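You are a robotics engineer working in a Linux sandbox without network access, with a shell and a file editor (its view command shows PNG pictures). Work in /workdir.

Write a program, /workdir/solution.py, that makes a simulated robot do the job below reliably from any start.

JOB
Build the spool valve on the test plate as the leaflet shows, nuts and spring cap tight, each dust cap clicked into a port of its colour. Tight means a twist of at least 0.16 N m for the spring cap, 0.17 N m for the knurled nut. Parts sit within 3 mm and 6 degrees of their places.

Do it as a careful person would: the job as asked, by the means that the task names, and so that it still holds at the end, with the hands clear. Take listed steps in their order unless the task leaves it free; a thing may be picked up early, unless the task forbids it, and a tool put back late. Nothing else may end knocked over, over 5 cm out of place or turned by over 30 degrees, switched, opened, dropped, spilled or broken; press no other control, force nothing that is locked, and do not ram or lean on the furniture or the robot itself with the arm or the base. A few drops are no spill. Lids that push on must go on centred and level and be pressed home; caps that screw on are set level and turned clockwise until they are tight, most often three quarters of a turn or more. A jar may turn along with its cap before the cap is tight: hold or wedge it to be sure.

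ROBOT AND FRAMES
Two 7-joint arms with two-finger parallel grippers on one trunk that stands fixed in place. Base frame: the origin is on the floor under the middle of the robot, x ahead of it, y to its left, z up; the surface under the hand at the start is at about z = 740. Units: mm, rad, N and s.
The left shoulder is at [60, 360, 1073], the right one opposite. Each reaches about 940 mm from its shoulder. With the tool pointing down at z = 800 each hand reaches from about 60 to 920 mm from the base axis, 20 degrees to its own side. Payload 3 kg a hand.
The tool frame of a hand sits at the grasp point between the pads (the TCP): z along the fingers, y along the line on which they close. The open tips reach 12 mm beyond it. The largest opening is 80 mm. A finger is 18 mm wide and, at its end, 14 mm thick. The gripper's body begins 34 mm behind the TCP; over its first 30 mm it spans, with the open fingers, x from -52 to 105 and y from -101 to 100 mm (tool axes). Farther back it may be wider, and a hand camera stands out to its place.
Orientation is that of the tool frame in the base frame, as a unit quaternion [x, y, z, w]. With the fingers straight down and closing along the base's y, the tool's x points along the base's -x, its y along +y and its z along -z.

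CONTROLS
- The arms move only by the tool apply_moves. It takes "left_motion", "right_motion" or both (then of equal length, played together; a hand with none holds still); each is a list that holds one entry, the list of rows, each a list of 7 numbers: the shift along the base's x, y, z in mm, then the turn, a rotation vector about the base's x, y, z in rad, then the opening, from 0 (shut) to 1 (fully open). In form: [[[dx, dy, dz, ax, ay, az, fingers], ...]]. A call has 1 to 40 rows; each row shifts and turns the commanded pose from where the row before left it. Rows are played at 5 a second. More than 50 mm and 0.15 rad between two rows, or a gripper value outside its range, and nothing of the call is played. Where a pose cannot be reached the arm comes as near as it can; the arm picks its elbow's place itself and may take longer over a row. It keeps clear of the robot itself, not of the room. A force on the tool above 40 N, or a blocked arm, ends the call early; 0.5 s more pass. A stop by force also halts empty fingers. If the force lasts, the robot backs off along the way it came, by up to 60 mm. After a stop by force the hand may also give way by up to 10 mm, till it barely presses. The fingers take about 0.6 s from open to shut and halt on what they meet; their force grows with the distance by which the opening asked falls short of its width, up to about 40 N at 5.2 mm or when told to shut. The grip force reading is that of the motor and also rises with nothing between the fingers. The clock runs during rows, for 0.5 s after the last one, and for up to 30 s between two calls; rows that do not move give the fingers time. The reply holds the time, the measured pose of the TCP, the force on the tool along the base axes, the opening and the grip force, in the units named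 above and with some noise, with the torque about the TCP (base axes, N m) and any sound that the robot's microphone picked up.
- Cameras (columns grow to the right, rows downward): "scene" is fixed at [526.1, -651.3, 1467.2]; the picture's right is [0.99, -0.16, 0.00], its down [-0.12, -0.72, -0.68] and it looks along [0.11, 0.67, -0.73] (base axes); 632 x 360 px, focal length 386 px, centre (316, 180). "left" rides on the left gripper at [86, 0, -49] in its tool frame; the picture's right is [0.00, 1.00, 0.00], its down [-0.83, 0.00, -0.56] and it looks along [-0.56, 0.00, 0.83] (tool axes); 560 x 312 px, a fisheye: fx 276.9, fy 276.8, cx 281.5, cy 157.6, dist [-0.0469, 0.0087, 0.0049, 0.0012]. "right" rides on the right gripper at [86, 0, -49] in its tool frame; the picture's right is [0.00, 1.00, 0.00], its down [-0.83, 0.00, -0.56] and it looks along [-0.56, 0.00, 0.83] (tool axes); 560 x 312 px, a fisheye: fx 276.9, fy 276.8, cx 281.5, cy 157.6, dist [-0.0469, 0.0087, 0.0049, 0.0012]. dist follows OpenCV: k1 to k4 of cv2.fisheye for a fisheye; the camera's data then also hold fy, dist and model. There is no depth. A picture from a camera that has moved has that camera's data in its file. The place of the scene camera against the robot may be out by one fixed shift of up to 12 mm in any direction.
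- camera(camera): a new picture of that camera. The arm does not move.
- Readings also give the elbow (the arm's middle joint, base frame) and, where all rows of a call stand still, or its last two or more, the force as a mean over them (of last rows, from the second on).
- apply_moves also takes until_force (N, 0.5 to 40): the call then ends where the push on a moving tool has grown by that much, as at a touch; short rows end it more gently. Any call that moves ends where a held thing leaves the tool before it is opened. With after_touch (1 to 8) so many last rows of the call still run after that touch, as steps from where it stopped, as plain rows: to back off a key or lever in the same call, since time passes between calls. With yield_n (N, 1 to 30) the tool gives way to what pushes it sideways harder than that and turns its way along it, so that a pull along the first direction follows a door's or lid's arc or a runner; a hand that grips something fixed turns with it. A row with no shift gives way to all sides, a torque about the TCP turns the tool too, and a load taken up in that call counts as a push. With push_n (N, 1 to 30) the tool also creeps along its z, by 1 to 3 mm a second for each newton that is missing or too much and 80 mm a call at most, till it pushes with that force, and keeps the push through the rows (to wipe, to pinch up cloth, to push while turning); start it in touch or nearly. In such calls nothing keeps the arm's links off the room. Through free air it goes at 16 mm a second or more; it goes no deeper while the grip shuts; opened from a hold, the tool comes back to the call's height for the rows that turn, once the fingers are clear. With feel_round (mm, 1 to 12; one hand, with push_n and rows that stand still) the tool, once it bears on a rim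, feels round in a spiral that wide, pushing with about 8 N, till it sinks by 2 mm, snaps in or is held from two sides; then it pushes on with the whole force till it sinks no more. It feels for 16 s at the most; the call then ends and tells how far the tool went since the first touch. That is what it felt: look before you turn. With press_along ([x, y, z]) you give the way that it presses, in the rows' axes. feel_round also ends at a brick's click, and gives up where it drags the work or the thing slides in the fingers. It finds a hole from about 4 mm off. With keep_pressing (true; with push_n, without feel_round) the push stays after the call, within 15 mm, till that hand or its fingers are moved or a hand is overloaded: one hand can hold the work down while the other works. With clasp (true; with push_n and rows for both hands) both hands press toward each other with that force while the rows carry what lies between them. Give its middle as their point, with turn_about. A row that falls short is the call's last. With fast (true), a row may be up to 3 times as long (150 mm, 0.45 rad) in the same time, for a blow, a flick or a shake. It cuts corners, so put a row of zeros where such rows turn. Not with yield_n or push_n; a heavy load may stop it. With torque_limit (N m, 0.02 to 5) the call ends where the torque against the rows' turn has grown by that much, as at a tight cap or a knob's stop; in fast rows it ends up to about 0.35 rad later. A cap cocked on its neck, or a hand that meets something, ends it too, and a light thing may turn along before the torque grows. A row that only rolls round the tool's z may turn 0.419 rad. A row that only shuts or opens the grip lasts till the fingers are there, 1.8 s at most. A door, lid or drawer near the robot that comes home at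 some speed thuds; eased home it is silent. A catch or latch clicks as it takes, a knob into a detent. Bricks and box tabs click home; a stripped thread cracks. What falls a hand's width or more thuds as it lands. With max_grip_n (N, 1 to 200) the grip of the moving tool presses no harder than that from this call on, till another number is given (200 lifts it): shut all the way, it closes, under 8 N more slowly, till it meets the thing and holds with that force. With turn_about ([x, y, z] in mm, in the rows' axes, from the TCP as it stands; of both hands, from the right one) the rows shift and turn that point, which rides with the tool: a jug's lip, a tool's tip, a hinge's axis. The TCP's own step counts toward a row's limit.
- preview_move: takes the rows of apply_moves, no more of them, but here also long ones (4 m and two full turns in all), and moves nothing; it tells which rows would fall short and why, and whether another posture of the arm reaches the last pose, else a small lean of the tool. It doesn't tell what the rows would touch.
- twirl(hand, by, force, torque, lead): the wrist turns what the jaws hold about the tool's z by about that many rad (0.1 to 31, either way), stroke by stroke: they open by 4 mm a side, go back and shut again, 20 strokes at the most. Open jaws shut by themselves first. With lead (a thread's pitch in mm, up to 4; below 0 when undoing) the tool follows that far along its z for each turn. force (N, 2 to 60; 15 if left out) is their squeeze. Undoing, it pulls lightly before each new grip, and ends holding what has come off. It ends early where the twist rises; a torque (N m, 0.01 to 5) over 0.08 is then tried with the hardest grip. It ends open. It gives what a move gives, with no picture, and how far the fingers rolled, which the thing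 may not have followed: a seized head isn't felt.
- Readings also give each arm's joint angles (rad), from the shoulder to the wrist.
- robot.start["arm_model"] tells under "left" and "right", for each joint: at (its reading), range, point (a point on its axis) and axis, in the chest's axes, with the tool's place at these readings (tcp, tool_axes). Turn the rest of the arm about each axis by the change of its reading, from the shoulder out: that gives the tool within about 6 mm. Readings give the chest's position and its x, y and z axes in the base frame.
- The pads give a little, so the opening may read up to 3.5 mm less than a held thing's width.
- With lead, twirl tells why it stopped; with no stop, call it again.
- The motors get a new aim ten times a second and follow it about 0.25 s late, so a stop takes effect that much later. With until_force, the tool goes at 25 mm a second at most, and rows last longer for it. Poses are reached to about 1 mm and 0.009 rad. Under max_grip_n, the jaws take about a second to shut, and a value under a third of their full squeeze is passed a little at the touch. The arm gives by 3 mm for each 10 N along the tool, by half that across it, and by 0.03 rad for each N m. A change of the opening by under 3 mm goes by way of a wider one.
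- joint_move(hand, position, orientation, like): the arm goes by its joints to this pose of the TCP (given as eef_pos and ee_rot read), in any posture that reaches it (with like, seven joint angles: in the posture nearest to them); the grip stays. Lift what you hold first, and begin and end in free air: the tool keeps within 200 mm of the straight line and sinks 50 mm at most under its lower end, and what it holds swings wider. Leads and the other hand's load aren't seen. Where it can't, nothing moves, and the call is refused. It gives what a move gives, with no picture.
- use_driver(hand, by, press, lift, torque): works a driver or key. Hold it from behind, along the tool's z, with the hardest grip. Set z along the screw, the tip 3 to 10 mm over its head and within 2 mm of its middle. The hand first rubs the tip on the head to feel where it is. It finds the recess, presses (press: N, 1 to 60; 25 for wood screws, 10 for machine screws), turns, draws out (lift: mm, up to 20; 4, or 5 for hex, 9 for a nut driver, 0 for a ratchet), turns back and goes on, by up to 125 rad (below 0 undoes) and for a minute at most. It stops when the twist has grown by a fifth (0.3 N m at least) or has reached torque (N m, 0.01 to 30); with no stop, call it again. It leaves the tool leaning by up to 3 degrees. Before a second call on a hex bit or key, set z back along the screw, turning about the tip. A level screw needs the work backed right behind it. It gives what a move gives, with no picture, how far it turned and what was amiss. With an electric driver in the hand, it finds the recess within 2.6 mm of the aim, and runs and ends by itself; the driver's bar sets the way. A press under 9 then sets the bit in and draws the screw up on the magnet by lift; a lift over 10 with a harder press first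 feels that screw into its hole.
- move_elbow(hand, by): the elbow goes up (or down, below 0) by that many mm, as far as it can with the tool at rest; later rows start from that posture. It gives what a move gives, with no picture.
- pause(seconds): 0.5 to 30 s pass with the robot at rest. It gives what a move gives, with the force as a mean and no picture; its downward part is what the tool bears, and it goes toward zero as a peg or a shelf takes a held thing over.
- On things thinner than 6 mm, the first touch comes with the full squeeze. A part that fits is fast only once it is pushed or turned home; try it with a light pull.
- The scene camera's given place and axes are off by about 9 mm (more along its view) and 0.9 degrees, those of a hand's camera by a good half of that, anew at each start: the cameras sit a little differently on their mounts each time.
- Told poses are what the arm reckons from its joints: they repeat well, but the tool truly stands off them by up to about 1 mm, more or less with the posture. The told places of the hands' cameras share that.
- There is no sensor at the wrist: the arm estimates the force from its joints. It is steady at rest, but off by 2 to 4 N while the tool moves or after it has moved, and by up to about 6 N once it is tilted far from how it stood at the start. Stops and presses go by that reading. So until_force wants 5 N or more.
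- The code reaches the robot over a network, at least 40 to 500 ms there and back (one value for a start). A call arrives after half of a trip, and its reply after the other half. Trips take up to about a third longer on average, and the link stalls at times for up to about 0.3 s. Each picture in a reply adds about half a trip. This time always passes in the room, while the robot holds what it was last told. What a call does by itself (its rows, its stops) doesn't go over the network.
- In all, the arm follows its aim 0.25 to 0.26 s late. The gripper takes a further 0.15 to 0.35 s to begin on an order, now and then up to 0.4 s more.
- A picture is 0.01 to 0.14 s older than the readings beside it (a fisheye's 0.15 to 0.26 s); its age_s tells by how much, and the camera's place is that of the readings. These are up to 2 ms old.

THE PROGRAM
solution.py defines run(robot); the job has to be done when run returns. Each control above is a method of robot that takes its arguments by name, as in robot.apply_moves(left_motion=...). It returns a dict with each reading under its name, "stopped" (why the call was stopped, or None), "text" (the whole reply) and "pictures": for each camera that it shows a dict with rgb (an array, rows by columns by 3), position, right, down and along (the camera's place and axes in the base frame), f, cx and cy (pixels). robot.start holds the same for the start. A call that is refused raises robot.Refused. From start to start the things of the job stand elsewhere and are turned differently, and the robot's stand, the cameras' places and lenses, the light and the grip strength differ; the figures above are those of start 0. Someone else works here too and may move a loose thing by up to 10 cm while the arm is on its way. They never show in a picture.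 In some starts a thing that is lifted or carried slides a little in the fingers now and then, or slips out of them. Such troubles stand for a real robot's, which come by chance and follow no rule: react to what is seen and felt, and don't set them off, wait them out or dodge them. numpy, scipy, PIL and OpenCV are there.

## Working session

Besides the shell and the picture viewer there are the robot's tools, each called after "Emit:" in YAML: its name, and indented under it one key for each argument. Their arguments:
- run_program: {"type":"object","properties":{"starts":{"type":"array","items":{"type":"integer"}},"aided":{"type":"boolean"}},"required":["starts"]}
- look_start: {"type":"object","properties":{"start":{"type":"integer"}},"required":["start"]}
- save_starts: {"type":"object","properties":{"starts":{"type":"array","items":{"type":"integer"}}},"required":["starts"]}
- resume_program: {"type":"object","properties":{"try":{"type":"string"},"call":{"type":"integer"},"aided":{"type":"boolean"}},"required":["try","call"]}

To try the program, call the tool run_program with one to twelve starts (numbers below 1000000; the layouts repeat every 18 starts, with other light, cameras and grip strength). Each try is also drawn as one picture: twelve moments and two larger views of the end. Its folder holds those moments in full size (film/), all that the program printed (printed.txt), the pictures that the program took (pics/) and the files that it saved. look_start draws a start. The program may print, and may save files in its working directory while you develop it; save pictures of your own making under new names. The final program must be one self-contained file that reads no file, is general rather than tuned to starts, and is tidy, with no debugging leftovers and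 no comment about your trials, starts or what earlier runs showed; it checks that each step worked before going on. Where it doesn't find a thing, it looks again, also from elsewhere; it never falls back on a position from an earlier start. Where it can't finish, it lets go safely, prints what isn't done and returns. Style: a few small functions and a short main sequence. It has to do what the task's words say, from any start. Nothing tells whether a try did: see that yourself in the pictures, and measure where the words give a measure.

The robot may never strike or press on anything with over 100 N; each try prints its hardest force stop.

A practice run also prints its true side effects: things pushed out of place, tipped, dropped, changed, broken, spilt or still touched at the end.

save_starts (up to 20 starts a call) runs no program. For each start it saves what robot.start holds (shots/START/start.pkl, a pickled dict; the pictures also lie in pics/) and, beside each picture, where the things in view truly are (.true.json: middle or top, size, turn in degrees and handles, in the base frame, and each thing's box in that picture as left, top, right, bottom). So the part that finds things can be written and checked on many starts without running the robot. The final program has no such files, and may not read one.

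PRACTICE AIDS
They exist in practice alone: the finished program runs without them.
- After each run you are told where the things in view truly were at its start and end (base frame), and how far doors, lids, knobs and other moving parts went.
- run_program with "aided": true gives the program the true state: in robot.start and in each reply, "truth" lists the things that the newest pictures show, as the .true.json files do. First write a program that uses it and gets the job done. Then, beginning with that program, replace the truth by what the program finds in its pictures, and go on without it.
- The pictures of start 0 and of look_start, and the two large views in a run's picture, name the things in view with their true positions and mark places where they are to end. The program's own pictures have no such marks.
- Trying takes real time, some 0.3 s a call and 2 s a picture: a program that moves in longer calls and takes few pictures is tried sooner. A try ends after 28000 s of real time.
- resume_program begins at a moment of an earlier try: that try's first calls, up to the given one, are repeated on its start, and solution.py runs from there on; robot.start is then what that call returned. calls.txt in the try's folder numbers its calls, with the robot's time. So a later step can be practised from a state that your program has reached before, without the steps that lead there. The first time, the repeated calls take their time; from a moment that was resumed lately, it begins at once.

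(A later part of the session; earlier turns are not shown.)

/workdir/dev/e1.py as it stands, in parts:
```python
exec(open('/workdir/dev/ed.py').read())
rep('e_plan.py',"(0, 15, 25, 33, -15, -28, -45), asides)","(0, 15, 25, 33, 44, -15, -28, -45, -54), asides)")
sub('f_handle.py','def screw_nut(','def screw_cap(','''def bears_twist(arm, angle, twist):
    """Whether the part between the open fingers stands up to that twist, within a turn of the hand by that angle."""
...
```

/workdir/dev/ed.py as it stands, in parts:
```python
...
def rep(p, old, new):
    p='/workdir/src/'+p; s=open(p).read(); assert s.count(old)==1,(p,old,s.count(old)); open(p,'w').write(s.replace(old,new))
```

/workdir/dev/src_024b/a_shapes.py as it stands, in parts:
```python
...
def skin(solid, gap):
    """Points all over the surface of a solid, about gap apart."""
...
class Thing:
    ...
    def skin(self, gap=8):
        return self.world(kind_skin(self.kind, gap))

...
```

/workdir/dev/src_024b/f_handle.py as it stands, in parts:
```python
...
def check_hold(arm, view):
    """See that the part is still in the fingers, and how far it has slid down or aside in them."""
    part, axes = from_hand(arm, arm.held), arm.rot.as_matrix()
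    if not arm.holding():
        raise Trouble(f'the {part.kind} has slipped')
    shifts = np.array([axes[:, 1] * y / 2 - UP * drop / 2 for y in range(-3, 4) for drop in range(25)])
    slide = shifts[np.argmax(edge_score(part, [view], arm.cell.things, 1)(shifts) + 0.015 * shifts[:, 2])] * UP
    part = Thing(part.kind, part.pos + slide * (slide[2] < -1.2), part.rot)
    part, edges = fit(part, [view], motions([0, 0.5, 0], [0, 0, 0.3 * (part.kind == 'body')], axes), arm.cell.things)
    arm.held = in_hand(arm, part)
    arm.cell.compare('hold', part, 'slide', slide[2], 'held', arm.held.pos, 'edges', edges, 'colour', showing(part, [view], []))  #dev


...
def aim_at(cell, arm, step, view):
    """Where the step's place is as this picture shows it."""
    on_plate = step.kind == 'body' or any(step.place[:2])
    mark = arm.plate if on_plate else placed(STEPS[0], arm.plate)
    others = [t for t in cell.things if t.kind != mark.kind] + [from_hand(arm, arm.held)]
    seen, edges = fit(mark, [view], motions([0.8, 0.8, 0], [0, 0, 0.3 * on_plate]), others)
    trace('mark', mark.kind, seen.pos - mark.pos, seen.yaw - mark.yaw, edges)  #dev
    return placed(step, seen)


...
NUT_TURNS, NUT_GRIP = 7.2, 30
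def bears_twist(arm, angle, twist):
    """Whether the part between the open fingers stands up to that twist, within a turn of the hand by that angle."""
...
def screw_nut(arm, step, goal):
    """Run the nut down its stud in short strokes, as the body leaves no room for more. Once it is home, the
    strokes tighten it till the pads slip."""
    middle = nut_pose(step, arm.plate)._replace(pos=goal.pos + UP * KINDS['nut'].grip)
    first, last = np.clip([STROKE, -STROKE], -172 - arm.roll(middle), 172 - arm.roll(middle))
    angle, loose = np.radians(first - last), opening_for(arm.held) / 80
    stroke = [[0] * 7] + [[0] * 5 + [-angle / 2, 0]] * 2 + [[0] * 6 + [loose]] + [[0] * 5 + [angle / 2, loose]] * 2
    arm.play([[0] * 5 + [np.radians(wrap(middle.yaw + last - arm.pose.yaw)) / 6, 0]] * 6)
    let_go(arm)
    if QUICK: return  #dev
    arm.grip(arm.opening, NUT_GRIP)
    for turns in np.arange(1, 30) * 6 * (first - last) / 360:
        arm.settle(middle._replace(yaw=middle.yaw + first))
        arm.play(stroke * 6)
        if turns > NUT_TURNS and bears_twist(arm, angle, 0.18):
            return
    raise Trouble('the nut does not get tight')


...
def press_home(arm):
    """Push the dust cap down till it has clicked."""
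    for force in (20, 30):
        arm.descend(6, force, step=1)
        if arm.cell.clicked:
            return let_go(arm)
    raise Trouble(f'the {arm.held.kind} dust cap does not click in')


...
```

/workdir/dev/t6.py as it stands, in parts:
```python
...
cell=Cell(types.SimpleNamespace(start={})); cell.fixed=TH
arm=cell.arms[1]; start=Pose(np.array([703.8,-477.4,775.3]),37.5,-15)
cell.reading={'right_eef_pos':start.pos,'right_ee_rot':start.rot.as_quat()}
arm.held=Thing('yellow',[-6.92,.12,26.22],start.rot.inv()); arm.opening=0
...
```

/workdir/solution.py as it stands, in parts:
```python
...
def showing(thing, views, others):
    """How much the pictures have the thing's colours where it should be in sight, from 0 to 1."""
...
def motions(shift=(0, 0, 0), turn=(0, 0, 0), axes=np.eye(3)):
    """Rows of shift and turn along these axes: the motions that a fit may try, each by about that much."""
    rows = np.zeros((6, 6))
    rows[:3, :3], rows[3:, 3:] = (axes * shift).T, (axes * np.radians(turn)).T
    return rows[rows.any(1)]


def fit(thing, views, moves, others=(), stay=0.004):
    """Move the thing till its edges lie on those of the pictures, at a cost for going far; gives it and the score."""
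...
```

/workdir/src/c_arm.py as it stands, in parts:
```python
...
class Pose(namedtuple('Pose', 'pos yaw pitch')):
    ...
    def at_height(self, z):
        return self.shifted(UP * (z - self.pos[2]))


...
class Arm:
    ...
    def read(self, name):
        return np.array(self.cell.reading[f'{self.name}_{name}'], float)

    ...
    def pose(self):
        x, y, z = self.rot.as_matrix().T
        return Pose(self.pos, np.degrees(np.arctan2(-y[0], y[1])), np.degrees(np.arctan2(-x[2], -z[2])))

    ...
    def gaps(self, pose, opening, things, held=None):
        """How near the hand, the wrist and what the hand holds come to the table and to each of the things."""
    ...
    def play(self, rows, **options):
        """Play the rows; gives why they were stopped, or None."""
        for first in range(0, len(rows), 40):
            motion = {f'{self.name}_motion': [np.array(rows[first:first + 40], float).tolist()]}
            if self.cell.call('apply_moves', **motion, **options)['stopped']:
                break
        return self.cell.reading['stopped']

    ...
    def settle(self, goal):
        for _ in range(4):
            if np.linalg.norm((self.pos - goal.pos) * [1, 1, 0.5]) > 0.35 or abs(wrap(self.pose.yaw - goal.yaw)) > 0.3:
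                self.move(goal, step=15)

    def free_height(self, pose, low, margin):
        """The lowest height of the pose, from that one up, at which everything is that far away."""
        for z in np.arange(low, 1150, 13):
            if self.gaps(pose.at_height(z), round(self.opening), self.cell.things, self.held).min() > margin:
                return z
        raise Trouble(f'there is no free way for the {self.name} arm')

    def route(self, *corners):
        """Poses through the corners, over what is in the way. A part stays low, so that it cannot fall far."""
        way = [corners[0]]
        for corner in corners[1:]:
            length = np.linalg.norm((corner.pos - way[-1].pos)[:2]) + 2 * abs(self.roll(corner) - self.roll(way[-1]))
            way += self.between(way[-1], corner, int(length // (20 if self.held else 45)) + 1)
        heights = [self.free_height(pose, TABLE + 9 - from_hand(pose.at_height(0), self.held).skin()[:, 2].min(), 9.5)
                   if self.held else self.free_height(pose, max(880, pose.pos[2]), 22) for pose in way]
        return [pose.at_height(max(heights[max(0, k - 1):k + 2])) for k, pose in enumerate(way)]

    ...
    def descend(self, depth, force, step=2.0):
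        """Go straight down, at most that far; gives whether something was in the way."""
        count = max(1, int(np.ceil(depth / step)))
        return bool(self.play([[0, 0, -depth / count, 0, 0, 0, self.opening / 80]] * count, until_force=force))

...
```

```bash
cd /workdir && python3 - <<'EOF'
exec(open('/workdir/dev/ed.py').read())
rep('c_arm.py','''    def free_height(self, pose, low, margin):
        """The lowest height of the pose, from that one up, at which everything is that far away."""
        for z in np.arange(low, 1150, 13):
            if self.gaps(pose.at_height(z), round(self.opening), self.cell.things, self.held).min() > margin:
                return z
''','''    def free_height(self, pose, low, margin):
        """The lowest height of the pose, from that one up, at which the table is clear and all else that far away."""
        opening = round(max(self.opening, self.read('grip_width')))
        for z in np.arange(low, 1150, 13):
            table, *others = self.gaps(pose.at_height(z), opening, self.cell.things, self.held)
            if table > 9.5 and all(gap > margin for gap in others):
                return z
''')
rep('c_arm.py','''self.held).skin()[:, 2].min(), 9.5)''','''self.held).skin()[:, 2].min(), 13)''')
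rep('f_handle.py','''    for turns in np.arange(1, 30) * 6 * (first - last) / 360:
        arm.settle(middle._replace(yaw=middle.yaw + first))
        arm.play(stroke * 6)
        if turns > NUT_TURNS and bears_twist(arm, angle, 0.18):
''','''    turns = 0
    for _ in range(30):
        arm.settle(middle._replace(yaw=middle.yaw + first))
        if not arm.play(stroke * 6):
            turns += 6 * (first - last) / 360
        if turns > NUT_TURNS and bears_twist(arm, angle, 0.18):
''')
rep('f_handle.py','arm.descend(6, force, step=1)','arm.descend(15, force, step=1)')
EOF
sed -i "s/'right_ee_rot':start.rot.as_quat()}/'right_ee_rot':start.rot.as_quat(),'right_grip_width':18.7}/" dev/t6.py; OMP_NUM_THREADS=1 python3 dev/t6.py | sed -n 30,66p
for s in 105 114 117; do grep -B9 -A1 "TROUBLE the fingers did not shut" runs/030_start$s/log.txt | grep -v joint_move | cut -c1-230; echo; done; grep -B16 -A14 "TROUBLE the spool does" runs/030_start105/log.txt | grep -v joint_move | cut -c1-330
```

```text
228s/430/78 #136 foot 0.79
234s/438/78 #142    sighting body [ 1.52  0.11 -1.02] edges 0.50 colour 0.87
234s/438/78 #142 [25] placed body [750.36 -80.23 764.44] yaw 0.1 tilt 0.0 err [-1.64 -0.23 -0.81] tilt 0 yaw -90.0
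234s/441/79 #142 STEP nut [ 598.32 -337.79  740.  ] up True right y75 p0 > y-70 p0 at [ 750.47 -138.23  774.44] cost 3.9
244s/452/79 #148    sighting nut [-0.19 -0.75  0.  ] edges 0.54 colour 0.74
244s/452/79 #148 [26] above nut [ 598.13 -338.53  739.92] yaw -43.9 tilt 0.0 err [ 0.13 -1.53 -0.08] tilt 0 yaw 177.0
253s/459/79 #156 [27] close nut [ 598.11 -338.54  739.9 ] yaw -43.9 tilt 0.0 err [ 0.11 -1.54 -0.1 ] tilt 0 yaw 177.0
258s/462/79 #161 shut [-0.21 -0.45 17.5 ] 0.0 24.2
258s/462/79 #161 TROUBLE the fingers did not shut on the nut

170s/318/52 #97 [22] examined nut [ 836.18 -206.07  740.  ] yaw 102.1 tilt 0.0 err [0.18 0.93 0.  ] tilt 0 yaw -35.0 score 0.91 next [(np.float64(0.9), np.float64(1.0), 151), (np.float64(0.9), np.float64(1.0), -167)]
170s/321/55 #97 ASIDE nut [ 836.18 -206.07  740.  ] up True right y-8 p15 > y120 p15 at [ 431.74 -119.54  740.24] cost 3.5
188s/336/55 #103    sighting nut [0.24 0.1  0.  ] edges 0.57 colour 0.75
188s/336/55 #103 [23] above nut [ 836.43 -205.97  740.1 ] yaw 102.1 tilt 0.0 err [0.43 1.03 0.1 ] tilt 0 yaw -35.0
197s/345/55 #111 [24] close nut [ 836.41 -205.91  740.31] yaw 102.1 tilt 0.0 err [0.41 1.09 0.31] tilt 0 yaw -35.0
202s/350/55 #116 shut [ 5.6  -0.24 19.4 ] 0.0 24.3
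202s/350/55 #116 TROUBLE the fingers did not shut on the nut

1120s/1401/145 #532    sighting seat [-0.43  0.08  0.13] edges 0.55 colour 0.95
1120s/1401/145 #532 [68] placed seat [651.14  19.69 859.15] yaw 0.1 tilt 0.0 err [ 0.14 -0.31  0.4 ] tilt 0 yaw -117.0
1120s/1402/146 #532 STEP spring [580.76 227.93 740.  ] up True left y-60 p0 > y-75 p0 at [651.14  19.69 870.65] cost 0.5
1134s/1410/146 #540    sighting spring [ 0.76 -0.39  0.  ] edges 0.35 colour 0.72
1134s/1410/146 #540 [69] above spring [581.52 227.55 740.59] yaw 169.2 tilt 0.0 err [ 0.52 -0.45  0.44] tilt 0 yaw 93.0
1140s/1415/146 #545 [70] close spring [581.59 227.54 740.4 ] yaw 169.2 tilt 0.0 err [-77.41 -37.46   0.25] tilt 0 yaw 91.0
1141s/1415/146 #546 shut [-0.03  0.16 22.2 ] 0.0 24.6
1141s/1415/146 #546 TROUBLE the fingers did not shut on the spring

925s/1250/136 #446 shut [26.27  0.78 99.66] 21.7 31.0
926s/1251/136 #447   >  {'until_force': 15} r [691.5 133.4 851.7] F [-1.0, -0.8, -2.5] T 0.06 w 21.70 []
934s/1261/138 #450 [57] hold spool [750.53 -79.49 865.84] yaw -21.9 tilt 0.4 err [-0.13 -1.6  -0.66] tilt 1 yaw -97.0 slide -0.00 held [26.27  0.89 99.66] edges 0.45 colour 0.51
934s/1261/138 #450 mark body [ 0.2  -0.47  0.  ] 0.00 0.48
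940s/1266/138 #455   >  {'until_force': 8} r [752.  -81.7 955.5] F [-1.2, -0.7, -1.8] T 0.11 w 21.70 ['stopped in row 7 (right hand): FORCE']
940s/1266/138 #455 foot 87.53
958s/1285/138 #456   >  {'push_n': 8, 'feel_round': 3, 'press_along': [0, 0, -1]} r [753.6 -80.5 954.1] F [-2.2, 0.3, 4.9] T 0.16 w 21.70 ['the right tool went since the first touch: [1.3, 1.2, -1.5]']
959s/1287/138 #457   >  {'until_force': 8} r [753.6 -81.4 954.2] F [-1.0, -1.8, -0.9] T 0.28 w 21.70 ['stopped in row 5 (right hand): FORCE']
959s/1287/138 #457 foot 86.22
976s/1306/138 #458   >  {'push_n': 8, 'feel_round': 3, 'press_along': [0, 0, -1]} r [754.7 -81.2 953.1] F [-1.3, -1.2, 5.8] T 0.24 w 21.70 ['the right tool went since the first touch: [0.9, 0.9, -1.2]']
978s/1308/138 #459   >  {'until_force': 15} r [755.6 -81.7 952.9] F [-0.2, -2.2, 0.8] T 0.28 w 21.70 ['stopped in row 6 (right hand): FORCE']
978s/1308/138 #459 foot 84.92
995s/1328/138 #460   >  {'push_n': 8, 'feel_round': 3, 'press_along': [0, 0, -1]} r [757.3 -82.3 951.9] F [-3.4, -0.1, 4.2] T -0.03 w 21.70 ['the right tool went since the first touch: [2.4, -0.4, -1.0]']
997s/1330/138 #461   >  {'until_force': 15} r [758.6 -83.1 951.9] F [-1.0, -1.3, 0.5] T 0.08 w 21.70 ['stopped in row 6 (right hand): FORCE']
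997s/1330/138 #461 foot 83.93
1014s/1351/138 #462   >  {'push_n': 8, 'feel_round': 3, 'press_along': [0, 0, -1]} r [760.5 -82.8 951.1] F [-2.8, -0.6, 5.3] T 0.25 w 21.70 ['the right tool went since the first touch: [2.2, 1.4, -0.7]']
1014s/1351/138 #462 TROUBLE the spool does not go in
1018s/1358/138 #467   >  {'until_force': 15} r [761.2 -84.1 955.6] F [-2.3, -1.6, -3.4] T 0.20 w 21.70 []
1020s/1360/139 #468   >  {'until_force': 15} r [761.3 -83.8 965.1] F [-0.2, -1.0, -2.4] T 0.14 w 21.70 []
1033s/1374/140 #471   >  {'until_force': 6} r [481.3   9.1 839.1] F [-0.7, -0.8, -3.4] T 0.25 w 21.70 []
1037s/1389/152 #475 STEP spool [480.19   9.26 739.44] up True right y90 p0 > y60 p0 at [750.36 -80.23 764.44] cost 2.2
1055s/1397/152 #481    sighting spool [ 1.39 -0.94  0.  ] edges 0.38 colour 0.87
1055s/1397/152 #481 [60] above spool [481.58   8.32 739.35] yaw 0.1 tilt 0.0 err [ 0.58 -0.68 -1.15] tilt 0 yaw -66.0
1060s/1401/152 #485 [61] close spool [481.57   8.38 739.2 ] yaw 0.1 tilt 0.0 err [ 0.57 -0.62 -1.3 ] tilt 0 yaw -66.0
1062s/1402/152 #486 shut [ -0.8   -0.13 101.  ] 21.7 31.1
1063s/1403/152 #487   >  {'until_force': 15} r [481.6   8.5 849.4] F [0.1, -1.4, -3.2] T 0.01 w 21.70 []
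1071s/1411/154 #490 [62] hold spool [750.1  -79.61 866.3 ] yaw -30.0 tilt 0.4 err [-0.01 -0.95 -1.2 ] tilt 0 yaw -96.0 slide 0.00 held [ -0.8  -0.  101. ] edges 0.51 colour 0.56
1071s/1411/154 #490 mark body [ 0.29 -0.09  0.  ] 0.00 0.47
1084s/1421/154 #495   >  {'until_force': 8} r [751.4 -80.8 880.3] F [-1.4, -0.8, -2.0] T 0.21 w 21.70 []
1086s/1423/154 #496   >  {'until_force': 8} r [751.6 -80.8 865.2] F [0.1, 0.2, -1.3] T 0.23 w 21.70 ['stopped in row 10 (right hand): FORCE']Traceback (most recent call last):
  File "/workdir/dev/t6.py", line 20, in <module>
    arm.carry(Pose(np.array([630.,-55,806]),120,-15))
    ~~~~~~~~~^^^^^^^^^^^^^^^^^^^^^^^^^^^^^^^^^^^^^^^^
  File "<string>", line 204, in carry
  File "<string>", line 195, in route
  File "<string>", line 182, in free_height
TypeError: type numpy.ndarray doesn't define __round__ method
```

```bash
cd /workdir && python3 - <<'EOF'
exec(open('/workdir/dev/ed.py').read())
rep('c_arm.py',"round(max(self.opening, self.read('grip_width')))","round(max(self.opening, float(self.read('grip_width'))))")
rep('f_handle.py',"part, edges = fit(part, [view], motions([0, 0.5, 0]","part, _ = fit(part, [view], motions([0, 0.5, 0]")
rep('f_handle.py',"'edges', edges, 'colour', showing(part","'edges', _, 'colour', showing(part")
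rep('f_handle.py',"seen, edges = fit(mark,","seen, _ = fit(mark,")
rep('f_handle.py',"seen.yaw - mark.yaw, edges)","seen.yaw - mark.yaw, _)")
EOF
OMP_NUM_THREADS=1 python3 dev/t6.py | sed -n 29,64p
python3 dev/build.py final && python3 - <<'EOF'
import ast,re,builtins
src=open('/workdir/solution.py').read(); T=ast.parse(src)
for f in ast.walk(T):
    if isinstance(f,ast.FunctionDef):
        st={n.id for n in ast.walk(f) if isinstance(n,ast.Name) and isinstance(n.ctx,ast.Store)}|{a.arg for a in f.args.args}
        ld={n.id for n in ast.walk(f) if isinstance(n,ast.Name) and isinstance(n.ctx,ast.Load)}
        if st-ld-{'_','self'}: print('unused',f.name,st-ld-{'_','self'})
        if len(re.findall(r'\b'+f.name+r'\b',src))<2: print('never called',f.name)
ld={n.id for n in ast.walk(T) if isinstance(n,ast.Name) and isinstance(n.ctx,ast.Load)}
df={n.id for n in ast.walk(T) if isinstance(n,ast.Name) and isinstance(n.ctx,ast.Store)}|{n.name for n in ast.walk(T) if isinstance(n,(ast.FunctionDef,ast.ClassDef))}|{n.arg for n in ast.walk(T) if isinstance(n,ast.arg)}|{(n.asname or n.name) for n in ast.walk(T) if isinstance(n,ast.alias)}|{n.name for n in ast.walk(T) if isinstance(n,ast.ExceptHandler)}
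print('undefined',ld-df-set(dir(builtins))); print('defined, not loaded',{n for n in df-ld if n.isupper()})
print(max(map(len,src.split('\n'))), re.findall(r'trace|#dev|truth|QUICK|\.compare\(.*',src))
EOF
```

```text
1 [ 703.8  -477.4   776.12] 38 -15 10.0 40.0 plate
2 [ 694.36 -462.83  776.12] 40 -15 10.0 35.1 holder
3 [ 684.92 -448.27  776.12] 43 -15 10.0 25.4 holder
4 [ 675.48 -433.7   789.12] 46 -15 23.0 24.6 holder
5 [ 666.03 -419.14  789.12] 49 -15 23.0 20.2 holder
6 [ 656.59 -404.57  802.12] 52 -15 36.0 21.3 holder
7 [ 647.15 -390.01  802.12] 55 -15 36.0 16.1 holder
8 [ 637.71 -375.44  802.12] 57 -15 36.0 15.0 holder
9 [ 628.27 -360.88  802.12] 60 -15 36.0 15.0 holder
10 [ 618.83 -346.31  802.12] 63 -15 36.0 15.0 holder
11 [ 609.39 -331.74  802.12] 66 -15 36.0 15.0 holder
12 [ 599.94 -317.18  802.12] 69 -15 36.0 15.0 holder
13 [ 590.5  -302.61  802.12] 72 -15 36.0 15.0 holder
14 [ 581.06 -288.05  802.12] 74 -15 36.0 15.0 holder
15 [ 571.62 -273.48  802.12] 77 -15 36.0 17.3 holder
16 [ 562.18 -258.92  802.12] 80 -15 36.0 23.4 holder
17 [ 552.74 -244.35  789.12] 83 -15 23.0 20.8 holder
18 [ 543.3  -229.79  789.12] 86 -15 23.0 30.6 holder
19 [ 533.86 -215.22  776.12] 89 -15 10.0 39.9 plate
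20 [ 524.41 -200.66  776.12] 92 -15 10.0 39.5 plate
21 [ 514.97 -186.09  776.12] 94 -15 10.0 39.5 plate
22 [ 505.53 -171.52  776.12] 97 -15 10.0 39.5 plate
23 [ 496.09 -156.96  776.12] 100 -15 10.0 40.0 plate
24 [ 486.65 -142.39  776.12] 103 -15 10.0 40.0 plate
25 [ 477.21 -127.83  776.12] 106 -15 10.0 40.0 plate
26 [ 467.77 -113.26  776.12] 109 -15 10.0 40.0 plate
27 [458.32 -98.7  776.12] 111 -15 10.0 40.0 plate
28 [448.88 -84.13 776.12] 114 -15 10.0 40.0 plate
29 [439.44 -69.57 776.12] 117 -15 10.0 40.0 plate
30 [430.   -55.   776.12] 120 -15 10.0 40.0 plate
31 [446.67 -55.   776.12] 120 -15 10.0 40.0 plate
32 [463.33 -55.   776.12] 120 -15 10.0 40.0 plate
33 [480.   -55.   776.12] 120 -15 10.0 40.0 plate
34 [496.67 -55.   776.12] 120 -15 10.0 40.0 plate
35 [513.33 -55.   776.12] 120 -15 10.0 39.0 red
36 [530.   -55.   776.12] 120 -15 10.0 32.8 red
1476 lines
never called run
undefined set()
defined, not loaded set()
120 ['.compare(first, earlier)']
```

```bash
cd /workdir && cp -r src dev/src_031 && cp solution.py dev/final_031.py
```

```text
(no output)
```

Emit:
run_program:
  starts: [200,201,202,203,204,205,206,207,208,209,210,211]

```text
start 200: the program ran to its end; ended at 1720 s after 772 calls; force stops 8, the hardest at 42 N; side effects: none; picture: runs/031_start200/film.png
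truly, at the start (base frame, mm): valve body middle [685.0, 189.0, 779.0], turned -43.0 degrees; bronze sleeve middle [770.0, 35.0, 784.0], turned 6.0 degrees; passed spool middle [444.0, 274.0, 790.0], turned -114.0 degrees; spring seat middle [538.0, -131.0, 750.0], turned -31.0 degrees; coil spring middle [654.0, 320.0, 753.0], turned -125.0 degrees; spring cap middle [721.0, -195.0, 775.0], turned -6.0 degrees; knurled nut middle [401.0, -94.0, 748.0], turned 42.0 degrees; knurled nut middle [414.0, -299.0, 748.0], turned 71.0 degrees; red dust cap middle [643.0, -391.0, 751.0], turned -15.0 degrees; yellow dust cap middle [667.0, -146.0, 751.0], turned -139.0 degrees; yellow dust cap middle [483.0, -82.0, 751.0], turned -87.0 degrees; green dust cap middle [508.0, -247.0, 751.0], turned 140.0 degrees; plug holder middle [561.0, -305.0, 750.0], turned -90.0 degrees; leaflet middle [911.0, -37.0, 873.0], turned -89.0 degrees
truly, at the end (base frame, mm): valve body middle [651.0, -30.0, 804.0], turned -90.0 degrees; bronze sleeve middle [651.0, -29.0, 809.0], turned -16.0 degrees; spring seat middle [651.0, -29.0, 868.0], turned 28.0 degrees; coil spring middle [652.0, -29.0, 883.0], turned -148.0 degrees; spring cap middle [651.0, -30.0, 868.0], turned 5.0 degrees; knurled nut middle [651.0, -88.0, 783.0], turned 35.0 degrees; knurled nut middle [651.0, 28.0, 783.0], turned 96.0 degrees; red dust cap middle [581.0, 45.0, 767.0], turned 31.0 degrees; yellow dust cap middle [581.0, -55.0, 767.0], turned -171.0 degrees; yellow dust cap middle [581.0, -5.0, 767.0], turned -43.0 degrees; green dust cap middle [581.0, -105.0, 767.0], turned -143.0 degrees; plug holder middle [561.0, -305.0, 750.0], turned -90.0 degrees
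Mishap: the body is not where it was.
Mishap: the left arm did not get to [652. -30. 852.]: stopped in row 1 (left hand): the force on the tool passed its limit at 40 N (the readings are from after the stop); the commanded pose is now the measured one.
Mishap: the left arm did not get to [562. 211. 810.]: stopped in row 1 (left hand): the force on the tool passed its limit at 42 N (the readings are from after the stop); the commanded pose is now the measured one.
Mishap: the left arm did not get to [562. 211. 810.]: stopped in row 1 (left hand): the force on the tool passed its limit at 41 N (the readings are from after the stop); the commanded pose is now the measured one.
Mishap: the left arm did not get to [562. 211. 810.]: stopped in row 1 (left hand): the force on the tool passed its limit at 42 N (the readings are from after the stop); the commanded pose is now the measured one.
Mishap: the left arm did not get to [562. 211. 810.]: stopped in row 1 (left hand): the force on the tool passed its limit at 40 N (the readings are from after the stop); the commanded pose is now the measured one.
Mishap: the left arm did not get to [562. 211. 810.]: stopped in row 3 (left hand): the force on the tool passed its limit at 40 N (the readings are from after the stop); the commanded pose is now the measured one.
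Mishap: the left arm did not get to [562. 211. 810.]: stopped in row 1 (left hand): the force on the tool passed its limit at 42 N (the readings are from after the stop); the commanded pose is now the measured one.
Mishap: the left arm did not get to [562. 211. 810.]: stopped in row 1 (left hand): the force on the tool passed its limit at 40 N (the readings are from after the stop); the commanded pose is now the measured one.
The valve is built.

start 201: the program ran to its end; ended at 2051 s after 960 calls; force stops 0; side effects: none; picture: runs/031_start201/film.png
truly, at the start (base frame, mm): valve body middle [591.0, 190.0, 779.0], turned 30.0 degrees; bronze sleeve middle [770.0, 164.0, 784.0], turned 68.0 degrees; passed spool middle [484.0, 228.0, 790.0], turned -60.0 degrees; spring seat middle [780.0, -1.0, 750.0], turned -128.0 degrees; coil spring middle [734.0, 311.0, 753.0], turned 116.0 degrees; spring cap middle [766.0, -351.0, 775.0], turned -121.0 degrees; knurled nut middle [632.0, -300.0, 748.0], turned -150.0 degrees; knurled nut middle [428.0, -175.0, 748.0], turned -82.0 degrees; red dust cap middle [755.0, -219.0, 751.0], turned -122.0 degrees; yellow dust cap middle [707.0, -65.0, 751.0], turned 99.0 degrees; yellow dust cap middle [490.0, -345.0, 751.0], turned 161.0 degrees; green dust cap middle [709.0, 9.0, 751.0], turned -127.0 degrees; plug holder middle [561.0, -255.0, 750.0], turned -90.0 degrees
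truly, at the end (base frame, mm): valve body middle [651.0, 20.0, 804.0], turned -90.0 degrees; bronze sleeve middle [651.0, 20.0, 809.0], turned 52.0 degrees; passed spool middle [651.0, 20.0, 815.0], turned -75.0 degrees; spring seat middle [651.0, 20.0, 868.0], turned -152.0 degrees; coil spring middle [651.0, 20.0, 883.0], turned 90.0 degrees; spring cap middle [651.0, 20.0, 868.0], turned -79.0 degrees; knurled nut middle [651.0, 78.0, 783.0], turned 24.0 degrees; knurled nut middle [651.0, -38.0, 783.0], turned 113.0 degrees; red dust cap middle [581.0, 95.0, 767.0], turned -93.0 degrees; yellow dust cap middle [581.0, -5.0, 767.0], turned -111.0 degrees; yellow dust cap middle [581.0, 45.0, 767.0], turned -109.0 degrees; green dust cap middle [581.0, -55.0, 767.0], turned 130.0 degrees; plug holder middle [561.0, -255.0, 750.0], turned -90.0 degrees
Mishap: the fingers did not shut on the body.
Mishap: the right arm did not get to [651. 110. 817.]: stopped in row 10 (right hand): the held thing left the tool; the commanded pose is now the measured one.
Mishap: the right arm did not get to [651.  20. 896.]: stopped in row 8 (right hand): the held thing left the tool; the commanded pose is now the measured one.
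Mishap: the right arm did not get to [651.  20. 972.]: stopped in row 19 (right hand): the held thing left the tool; the commanded pose is now the measured one.
The valve is built.

start 202: the program ran to its end; ended at 1872 s after 906 calls; force stops 31, the hardest at 40 N; side effects: none; picture: runs/031_start202/film.png
truly, at the start (base frame, mm): valve body middle [822.0, -30.0, 779.0], turned -83.0 degrees; bronze sleeve middle [654.0, 164.0, 784.0], turned -4.0 degrees; passed spool middle [725.0, 168.0, 790.0], turned -115.0 degrees; spring seat middle [812.0, 257.0, 750.0], turned 38.0 degrees; coil spring middle [567.0, 21.0, 753.0], turned -30.0 degrees; spring cap middle [805.0, -389.0, 775.0], turned -128.0 degrees; knurled nut middle [514.0, -335.0, 748.0], turned -87.0 degrees; knurled nut middle [577.0, -90.0, 748.0], turned -33.0 degrees; red dust cap middle [760.0, -123.0, 751.0], turned 176.0 degrees; yellow dust cap middle [587.0, 80.0, 751.0], turned 110.0 degrees; yellow dust cap middle [674.0, -274.0, 751.0], turned -179.0 degrees; green dust cap middle [823.0, -284.0, 751.0], turned -149.0 degrees; plug holder middle [611.0, -305.0, 750.0], turned -90.0 degrees
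truly, at the end (base frame, mm): valve body middle [701.0, -30.0, 804.0], turned -90.0 degrees; spring cap middle [701.0, -30.0, 868.0], turned -96.0 degrees; knurled nut middle [701.0, 28.0, 783.0], turned -52.0 degrees; knurled nut middle [701.0, -88.0, 783.0], turned -131.0 degrees; red dust cap middle [631.0, 45.0, 767.0], turned -85.0 degrees; yellow dust cap middle [631.0, -55.0, 767.0], turned 20.0 degrees; yellow dust cap middle [631.0, -5.0, 767.0], turned -68.0 degrees; green dust cap middle [631.0, -105.0, 767.0], turned -125.0 degrees; plug holder middle [611.0, -305.0, 750.0], turned -90.0 degrees
Mishap: the nut does not get tight.
Mishap: the right arm did not get to [701.  27. 990.]: stopped in row 2 (right hand): the force on the tool passed its limit at 40 N (the readings are from after the stop); the commanded pose is now the measured one.
Mishap: the left arm did not get to [701. -31. 893.]: stopped in row 23 (left hand): the held thing left the tool; the commanded pose is now the measured one.
The valve is built.

start 203: the program ran to its end; ended at 1365 s after 626 calls; force stops 0; side effects: none; picture: runs/031_start203/film.png
truly, at the start (base frame, mm): valve body middle [475.0, 217.0, 779.0], turned 143.0 degrees; bronze sleeve middle [765.0, 59.0, 784.0], turned -172.0 degrees; passed spool middle [653.0, 240.0, 790.0], turned -79.0 degrees; spring seat middle [772.0, 120.0, 750.0], turned 30.0 degrees; coil spring middle [848.0, 57.0, 753.0], turned 158.0 degrees; spring cap middle [811.0, -10.0, 775.0], turned 148.0 degrees; knurled nut middle [860.0, -151.0, 748.0], turned 170.0 degrees; knurled nut middle [502.0, -315.0, 748.0], turned 119.0 degrees; red dust cap middle [799.0, -290.0, 751.0], turned 113.0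 degrees; yellow dust cap middle [740.0, -193.0, 751.0], turned -106.0 degrees; yellow dust cap middle [530.0, -402.0, 751.0], turned -33.0 degrees; green dust cap middle [658.0, -446.0, 751.0], turned 148.0 degrees; plug holder middle [611.0, -305.0, 750.0], turned -90.0 degrees
truly, at the end (base frame, mm): valve body middle [701.0, -30.0, 804.0], turned 89.0 degrees; bronze sleeve middle [702.0, -30.0, 809.0], turned 157.0 degrees; passed spool middle [702.0, -30.0, 815.0], turned -94.0 degrees; spring seat middle [702.0, -30.0, 868.0], turned 38.0 degrees; coil spring middle [702.0, -31.0, 883.0], turned 120.0 degrees; spring cap middle [701.0, -30.0, 868.0], turned 43.0 degrees; knurled nut middle [701.0, 28.0, 783.0], turned -119.0 degrees; knurled nut middle [701.0, -88.0, 783.0], turned -17.0 degrees; red dust cap middle [631.0, 45.0, 767.0], turned 150.0 degrees; yellow dust cap middle [631.0, -55.0, 767.0], turned -106.0 degrees; yellow dust cap middle [631.0, -5.0, 767.0], turned 50.0 degrees; green dust cap middle [631.0, -105.0, 767.0], turned 148.0 degrees; plug holder middle [611.0, -305.0, 750.0], turned -90.0 degrees
The valve is built.

start 204: the program ran to its end; ended at 1797 s after 885 calls; force stops 0; side effects: none; picture: runs/031_start204/film.png
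truly, at the start (base frame, mm): valve body middle [737.0, 297.0, 779.0], turned 81.0 degrees; bronze sleeve middle [652.0, 115.0, 784.0], turned 71.0 degrees; passed spool middle [651.0, 337.0, 790.0], turned -93.0 degrees; spring seat middle [584.0, 172.0, 750.0], turned 85.0 degrees; coil spring middle [495.0, -23.0, 753.0], turned 27.0 degrees; spring cap middle [772.0, -150.0, 775.0], turned -10.0 degrees; knurled nut middle [836.0, -207.0, 748.0], turned -35.0 degrees; knurled nut middle [498.0, -324.0, 748.0], turned 85.0 degrees; red dust cap middle [825.0, -133.0, 751.0], turned -8.0 degrees; yellow dust cap middle [834.0, -13.0, 751.0], turned 73.0 degrees; yellow dust cap middle [744.0, -243.0, 751.0], turned -10.0 degrees; green dust cap middle [613.0, -146.0, 751.0], turned -44.0 degrees; plug holder middle [611.0, -305.0, 750.0], turned -90.0 degrees
truly, at the end (base frame, mm): valve body middle [701.0, -30.0, 804.0], turned 90.0 degrees; spring cap middle [701.0, -30.0, 868.0], turned 13.0 degrees; knurled nut middle [701.0, -88.0, 783.0], turned 88.0 degrees; knurled nut middle [701.0, 28.0, 783.0], turned 62.0 degrees; red dust cap middle [631.0, 45.0, 767.0], turned -31.0 degrees; yellow dust cap middle [631.0, -5.0, 767.0], turned -157.0 degrees; yellow dust cap middle [631.0, -55.0, 767.0], turned -2.0 degrees; green dust cap middle [631.0, -105.0, 767.0], turned -74.0 degrees; plug holder middle [611.0, -305.0, 750.0], turned -90.0 degrees
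Mishap: the right arm did not get to [701.  59. 817.]: stopped in row 32 (right hand): the held thing left the tool; the commanded pose is now the measured one.
Mishap: the right arm did not get to [701.  59. 817.]: stopped in row 12 (right hand): the held thing left the tool; the commanded pose is now the measured one.
Mishap: the cap is not where it was.
The valve is built.

start 205: the program ran to its end; ended at 1469 s after 624 calls; force stops 0; side effects: none; picture: runs/031_start205/film.png
truly, at the start (base frame, mm): valve body middle [715.0, 339.0, 779.0], turned 20.0 degrees; bronze sleeve middle [660.0, 98.0, 784.0], turned -116.0 degrees; passed spool middle [627.0, 176.0, 790.0], turned -122.0 degrees; spring seat middle [532.0, -150.0, 750.0], turned 93.0 degrees; coil spring middle [478.0, -40.0, 753.0], turned 63.0 degrees; spring cap middle [707.0, -271.0, 775.0], turned -105.0 degrees; knurled nut middle [805.0, -55.0, 748.0], turned -27.0 degrees; knurled nut middle [774.0, -334.0, 748.0], turned -34.0 degrees; red dust cap middle [785.0, -392.0, 751.0], turned 115.0 degrees; yellow dust cap middle [704.0, -477.0, 751.0], turned 82.0 degrees; yellow dust cap middle [752.0, -125.0, 751.0], turned -169.0 degrees; green dust cap middle [797.0, -269.0, 751.0], turned -31.0 degrees; plug holder middle [611.0, -355.0, 750.0], turned -90.0 degrees; leaflet middle [991.0, -39.0, 873.0], turned -101.0 degrees
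truly, at the end (base frame, mm): valve body middle [701.0, -79.0, 804.0], turned -90.0 degrees; bronze sleeve middle [702.0, -79.0, 809.0], turned -122.0 degrees; passed spool middle [702.0, -79.0, 815.0], turned -137.0 degrees; spring seat middle [702.0, -79.0, 868.0], turned 101.0 degrees; coil spring middle [702.0, -79.0, 883.0], turned 57.0 degrees; spring cap middle [701.0, -79.0, 868.0], turned -82.0 degrees; knurled nut middle [701.0, -138.0, 783.0], turned -94.0 degrees; knurled nut middle [701.0, -22.0, 783.0], turned -58.0 degrees; red dust cap middle [631.0, -5.0, 767.0], turned 160.0 degrees; yellow dust cap middle [631.0, -55.0, 767.0], turned 165.0 degrees; yellow dust cap middle [631.0, -105.0, 767.0], turned -109.0 degrees; green dust cap middle [631.0, -155.0, 767.0], turned -8.0 degrees; plug holder middle [611.0, -355.0, 750.0], turned -90.0 degrees
The valve is built.

start 206: the program ran to its end; ended at 1435 s after 668 calls; force stops 0; side effects: none; picture: runs/031_start206/film.png
truly, at the start (base frame, mm): valve body middle [815.0, 353.0, 779.0], turned 142.0 degrees; bronze sleeve middle [552.0, 366.0, 784.0], turned -111.0 degrees; passed spool middle [629.0, 409.0, 790.0], turned -127.0 degrees; spring seat middle [548.0, 112.0, 750.0], turned -107.0 degrees; coil spring middle [578.0, 256.0, 753.0], turned -170.0 degrees; spring cap middle [806.0, 139.0, 775.0], turned -130.0 degrees; knurled nut middle [500.0, -164.0, 748.0], turned 103.0 degrees; knurled nut middle [759.0, -154.0, 748.0], turned -51.0 degrees; red dust cap middle [640.0, -225.0, 751.0], turned 171.0 degrees; yellow dust cap middle [837.0, -28.0, 751.0], turned -18.0 degrees; yellow dust cap middle [545.0, -186.0, 751.0], turned -71.0 degrees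; green dust cap middle [700.0, -70.0, 751.0], turned 71.0 degrees; plug holder middle [611.0, -105.0, 750.0], turned -90.0 degrees
truly, at the end (base frame, mm): valve body middle [702.0, 170.0, 804.0], turned 90.0 degrees; spring cap middle [702.0, 170.0, 868.0], turned -129.0 degrees; knurled nut middle [701.0, 112.0, 783.0], turned 56.0 degrees; knurled nut middle [701.0, 228.0, 783.0], turned 141.0 degrees; red dust cap middle [631.0, 245.0, 767.0], turned -167.0 degrees; yellow dust cap middle [631.0, 145.0, 767.0], turned 4.0 degrees; yellow dust cap middle [631.0, 195.0, 767.0], turned -123.0 degrees; green dust cap middle [631.0, 95.0, 767.0], turned 78.0 degrees
Mishap: the fingers did not shut on the nut.
The valve is built.

start 207: the program ran to its end; ended at 1634 s after 678 calls; force stops 0; side effects: none; picture: runs/031_start207/film.png
truly, at the start (base frame, mm): valve body middle [577.0, 411.0, 779.0], turned 8.0 degrees; bronze sleeve middle [693.0, 350.0, 784.0], turned 54.0 degrees; passed spool middle [492.0, 282.0, 790.0], turned -123.0 degrees; spring seat middle [708.0, -144.0, 750.0], turned -117.0 degrees; coil spring middle [581.0, 228.0, 753.0], turned 93.0 degrees; spring cap middle [356.0, -233.0, 775.0], turned -7.0 degrees; knurled nut middle [742.0, 0.0, 748.0], turned -37.0 degrees; knurled nut middle [495.0, -331.0, 748.0], turned 91.0 degrees; red dust cap middle [465.0, -237.0, 751.0], turned -74.0 degrees; yellow dust cap middle [537.0, 135.0, 751.0], turned 167.0 degrees; yellow dust cap middle [637.0, -362.0, 751.0], turned 37.0 degrees; green dust cap middle [732.0, 60.0, 751.0], turned -123.0 degrees; plug holder middle [561.0, -255.0, 750.0], turned -90.0 degrees
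truly, at the end (base frame, mm): valve body middle [651.0, 21.0, 804.0], turned -90.0 degrees; spring cap middle [651.0, 21.0, 868.0], turned 0.0 degrees; knurled nut middle [651.0, -38.0, 783.0], turned -115.0 degrees; knurled nut middle [651.0, 78.0, 783.0], turned 146.0 degrees; red dust cap middle [581.0, 95.0, 767.0], turned -44.0 degrees; yellow dust cap middle [581.0, -5.0, 767.0], turned 85.0 degrees; yellow dust cap middle [581.0, 45.0, 767.0], turned 128.0 degrees; green dust cap middle [581.0, -55.0, 767.0], turned -3.0 degrees; plug holder middle [561.0, -255.0, 750.0], turned -90.0 degrees
Mishap: the fingers did not shut on the nut.
The valve is built.

start 208: the program ran to its end; ended at 1184 s after 563 calls; force stops 0; side effects: none; picture: runs/031_start208/film.png
truly, at the start (base frame, mm): valve body middle [797.0, 244.0, 779.0], turned 172.0 degrees; bronze sleeve middle [616.0, 326.0, 784.0], turned 106.0 degrees; passed spool middle [552.0, 266.0, 790.0], turned -111.0 degrees; spring seat middle [599.0, 175.0, 750.0], turned -99.0 degrees; coil spring middle [801.0, 343.0, 753.0], turned 126.0 degrees; spring cap middle [761.0, 126.0, 775.0], turned 128.0 degrees; knurled nut middle [424.0, -191.0, 748.0], turned -66.0 degrees; knurled nut middle [475.0, -114.0, 748.0], turned -16.0 degrees; red dust cap middle [741.0, -195.0, 751.0], turned 179.0 degrees; yellow dust cap middle [719.0, -158.0, 751.0], turned 82.0 degrees; yellow dust cap middle [755.0, -132.0, 751.0], turned 9.0 degrees; green dust cap middle [557.0, 25.0, 751.0], turned 155.0 degrees; plug holder middle [611.0, -255.0, 750.0], turned -90.0 degrees
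truly, at the end (base frame, mm): valve body middle [701.0, 20.0, 804.0], turned 89.0 degrees; spring cap middle [701.0, 20.0, 868.0], turned 136.0 degrees; knurled nut middle [701.0, 78.0, 783.0], turned -65.0 degrees; knurled nut middle [701.0, -38.0, 783.0], turned -24.0 degrees; red dust cap middle [631.0, 95.0, 767.0], turned 170.0 degrees; yellow dust cap middle [631.0, 45.0, 767.0], turned 156.0 degrees; yellow dust cap middle [631.0, -5.0, 767.0], turned 13.0 degrees; green dust cap middle [631.0, -55.0, 767.0], turned -160.0 degrees; plug holder middle [611.0, -255.0, 750.0], turned -90.0 degrees
The valve is built.

start 209: the program ran to its end; ended at 1489 s after 725 calls; force stops 0; side effects: none; picture: runs/031_start209/film.png
truly, at the start (base frame, mm): valve body middle [594.0, 146.0, 779.0], turned 40.0 degrees; bronze sleeve middle [566.0, 422.0, 784.0], turned 106.0 degrees; passed spool middle [529.0, 271.0, 790.0], turned -122.0 degrees; spring seat middle [734.0, -68.0, 750.0], turned -66.0 degrees; coil spring middle [616.0, 298.0, 753.0], turned 157.0 degrees; spring cap middle [389.0, -311.0, 775.0], turned 82.0 degrees; knurled nut middle [472.0, 29.0, 748.0], turned 165.0 degrees; knurled nut middle [726.0, -135.0, 748.0], turned -62.0 degrees; red dust cap middle [519.0, -170.0, 751.0], turned 146.0 degrees; yellow dust cap middle [494.0, -108.0, 751.0], turned 100.0 degrees; yellow dust cap middle [626.0, -359.0, 751.0], turned -136.0 degrees; green dust cap middle [729.0, -181.0, 751.0], turned 178.0 degrees; plug holder middle [561.0, -305.0, 750.0], turned -90.0 degrees
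truly, at the end (base frame, mm): valve body middle [651.0, -29.0, 804.0], turned 90.0 degrees; spring cap middle [651.0, -29.0, 868.0], turned 99.0 degrees; knurled nut middle [651.0, -88.0, 783.0], turned 154.0 degrees; knurled nut middle [651.0, 28.0, 783.0], turned -115.0 degrees; red dust cap middle [581.0, 45.0, 767.0], turned 146.0 degrees; yellow dust cap middle [581.0, -5.0, 767.0], turned 123.0 degrees; yellow dust cap middle [581.0, -55.0, 767.0], turned -107.0 degrees; green dust cap middle [581.0, -105.0, 767.0], turned -165.0 degrees; plug holder middle [561.0, -305.0, 750.0], turned -90.0 degrees
Mishap: the fingers did not shut on the nut.
Mishap: the green has slipped.
The valve is built.

start 210: the program ran to its end; ended at 1364 s after 653 calls; force stops 0; side effects: none; picture: runs/031_start210/film.png
truly, at the start (base frame, mm): valve body middle [735.0, 199.0, 779.0], turned 121.0 degrees; bronze sleeve middle [794.0, 6.0, 784.0], turned 21.0 degrees; passed spool middle [633.0, 294.0, 790.0], turned -121.0 degrees; spring seat middle [519.0, -193.0, 750.0], turned -44.0 degrees; coil spring middle [425.0, 192.0, 753.0], turned -135.0 degrees; spring cap middle [751.0, -283.0, 775.0], turned 152.0 degrees; knurled nut middle [570.0, -91.0, 748.0], turned 14.0 degrees; knurled nut middle [800.0, -44.0, 748.0], turned 177.0 degrees; red dust cap middle [659.0, -414.0, 751.0], turned -108.0 degrees; yellow dust cap middle [669.0, -195.0, 760.0], turned -156.0 degrees; yellow dust cap middle [564.0, -473.0, 751.0], turned -86.0 degrees; green dust cap middle [824.0, -148.0, 751.0], turned 173.0 degrees; plug holder middle [611.0, -355.0, 750.0], turned -90.0 degrees; leaflet middle [1004.0, -40.0, 873.0], turned -88.0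 degrees
truly, at the end (base frame, mm): valve body middle [701.0, -80.0, 804.0], turned 90.0 degrees; bronze sleeve middle [701.0, -80.0, 809.0], turned 97.0 degrees; spring seat middle [701.0, -80.0, 868.0], turned -37.0 degrees; coil spring middle [700.0, -81.0, 883.0], turned -143.0 degrees; spring cap middle [701.0, -80.0, 868.0], turned 174.0 degrees; knurled nut middle [701.0, -22.0, 783.0], turned 80.0 degrees; knurled nut middle [701.0, -138.0, 783.0], turned 50.0 degrees; red dust cap middle [631.0, -5.0, 767.0], turned -18.0 degrees; yellow dust cap middle [631.0, -105.0, 767.0], turned 175.0 degrees; yellow dust cap middle [631.0, -55.0, 767.0], turned -3.0 degrees; green dust cap middle [631.0, -155.0, 767.0], turned 165.0 degrees; plug holder middle [611.0, -355.0, 750.0], turned -90.0 degrees
The valve is built.

start 211: the program ran to its end; ended at 1636 s after 803 calls; force stops 0; side effects: none; picture: runs/031_start211/film.png
truly, at the start (base frame, mm): valve body middle [629.0, 11.0, 779.0], turned -89.0 degrees; bronze sleeve middle [723.0, 96.0, 784.0], turned -31.0 degrees; passed spool middle [759.0, 243.0, 790.0], turned -96.0 degrees; spring seat middle [870.0, 271.0, 750.0], turned 127.0 degrees; coil spring middle [675.0, 217.0, 753.0], turned -79.0 degrees; spring cap middle [864.0, -236.0, 775.0], turned 61.0 degrees; knurled nut middle [571.0, -176.0, 748.0], turned 107.0 degrees; knurled nut middle [844.0, -112.0, 748.0], turned 45.0 degrees; red dust cap middle [592.0, -459.0, 751.0], turned -121.0 degrees; yellow dust cap middle [766.0, -233.0, 750.0], turned 139.0 degrees; yellow dust cap middle [561.0, -259.0, 751.0], turned 105.0 degrees; green dust cap middle [805.0, -167.0, 751.0], turned -28.0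 degrees; plug holder middle [714.0, -359.0, 750.0], turned -118.0 degrees
truly, at the end (base frame, mm): valve body middle [752.0, -79.0, 804.0], turned -90.0 degrees; bronze sleeve middle [751.0, -80.0, 809.0], turned -17.0 degrees; passed spool middle [751.0, -80.0, 815.0], turned -104.0 degrees; spring seat middle [751.0, -79.0, 868.0], turned 83.0 degrees; coil spring middle [752.0, -80.0, 883.0], turned -78.0 degrees; spring cap middle [752.0, -79.0, 868.0], turned 129.0 degrees; knurled nut middle [751.0, -138.0, 783.0], turned -45.0 degrees; knurled nut middle [751.0, -22.0, 783.0], turned 80.0 degrees; red dust cap middle [681.0, -5.0, 767.0], turned -68.0 degrees; yellow dust cap middle [681.0, -105.0, 767.0], turned 132.0 degrees; yellow dust cap middle [681.0, -55.0, 767.0], turned 164.0 degrees; green dust cap middle [681.0, -155.0, 767.0], turned 9.0 degrees; plug holder middle [714.0, -359.0, 750.0], turned -118.0 degrees
Mishap: the green is not where it was.
The valve is built.
```

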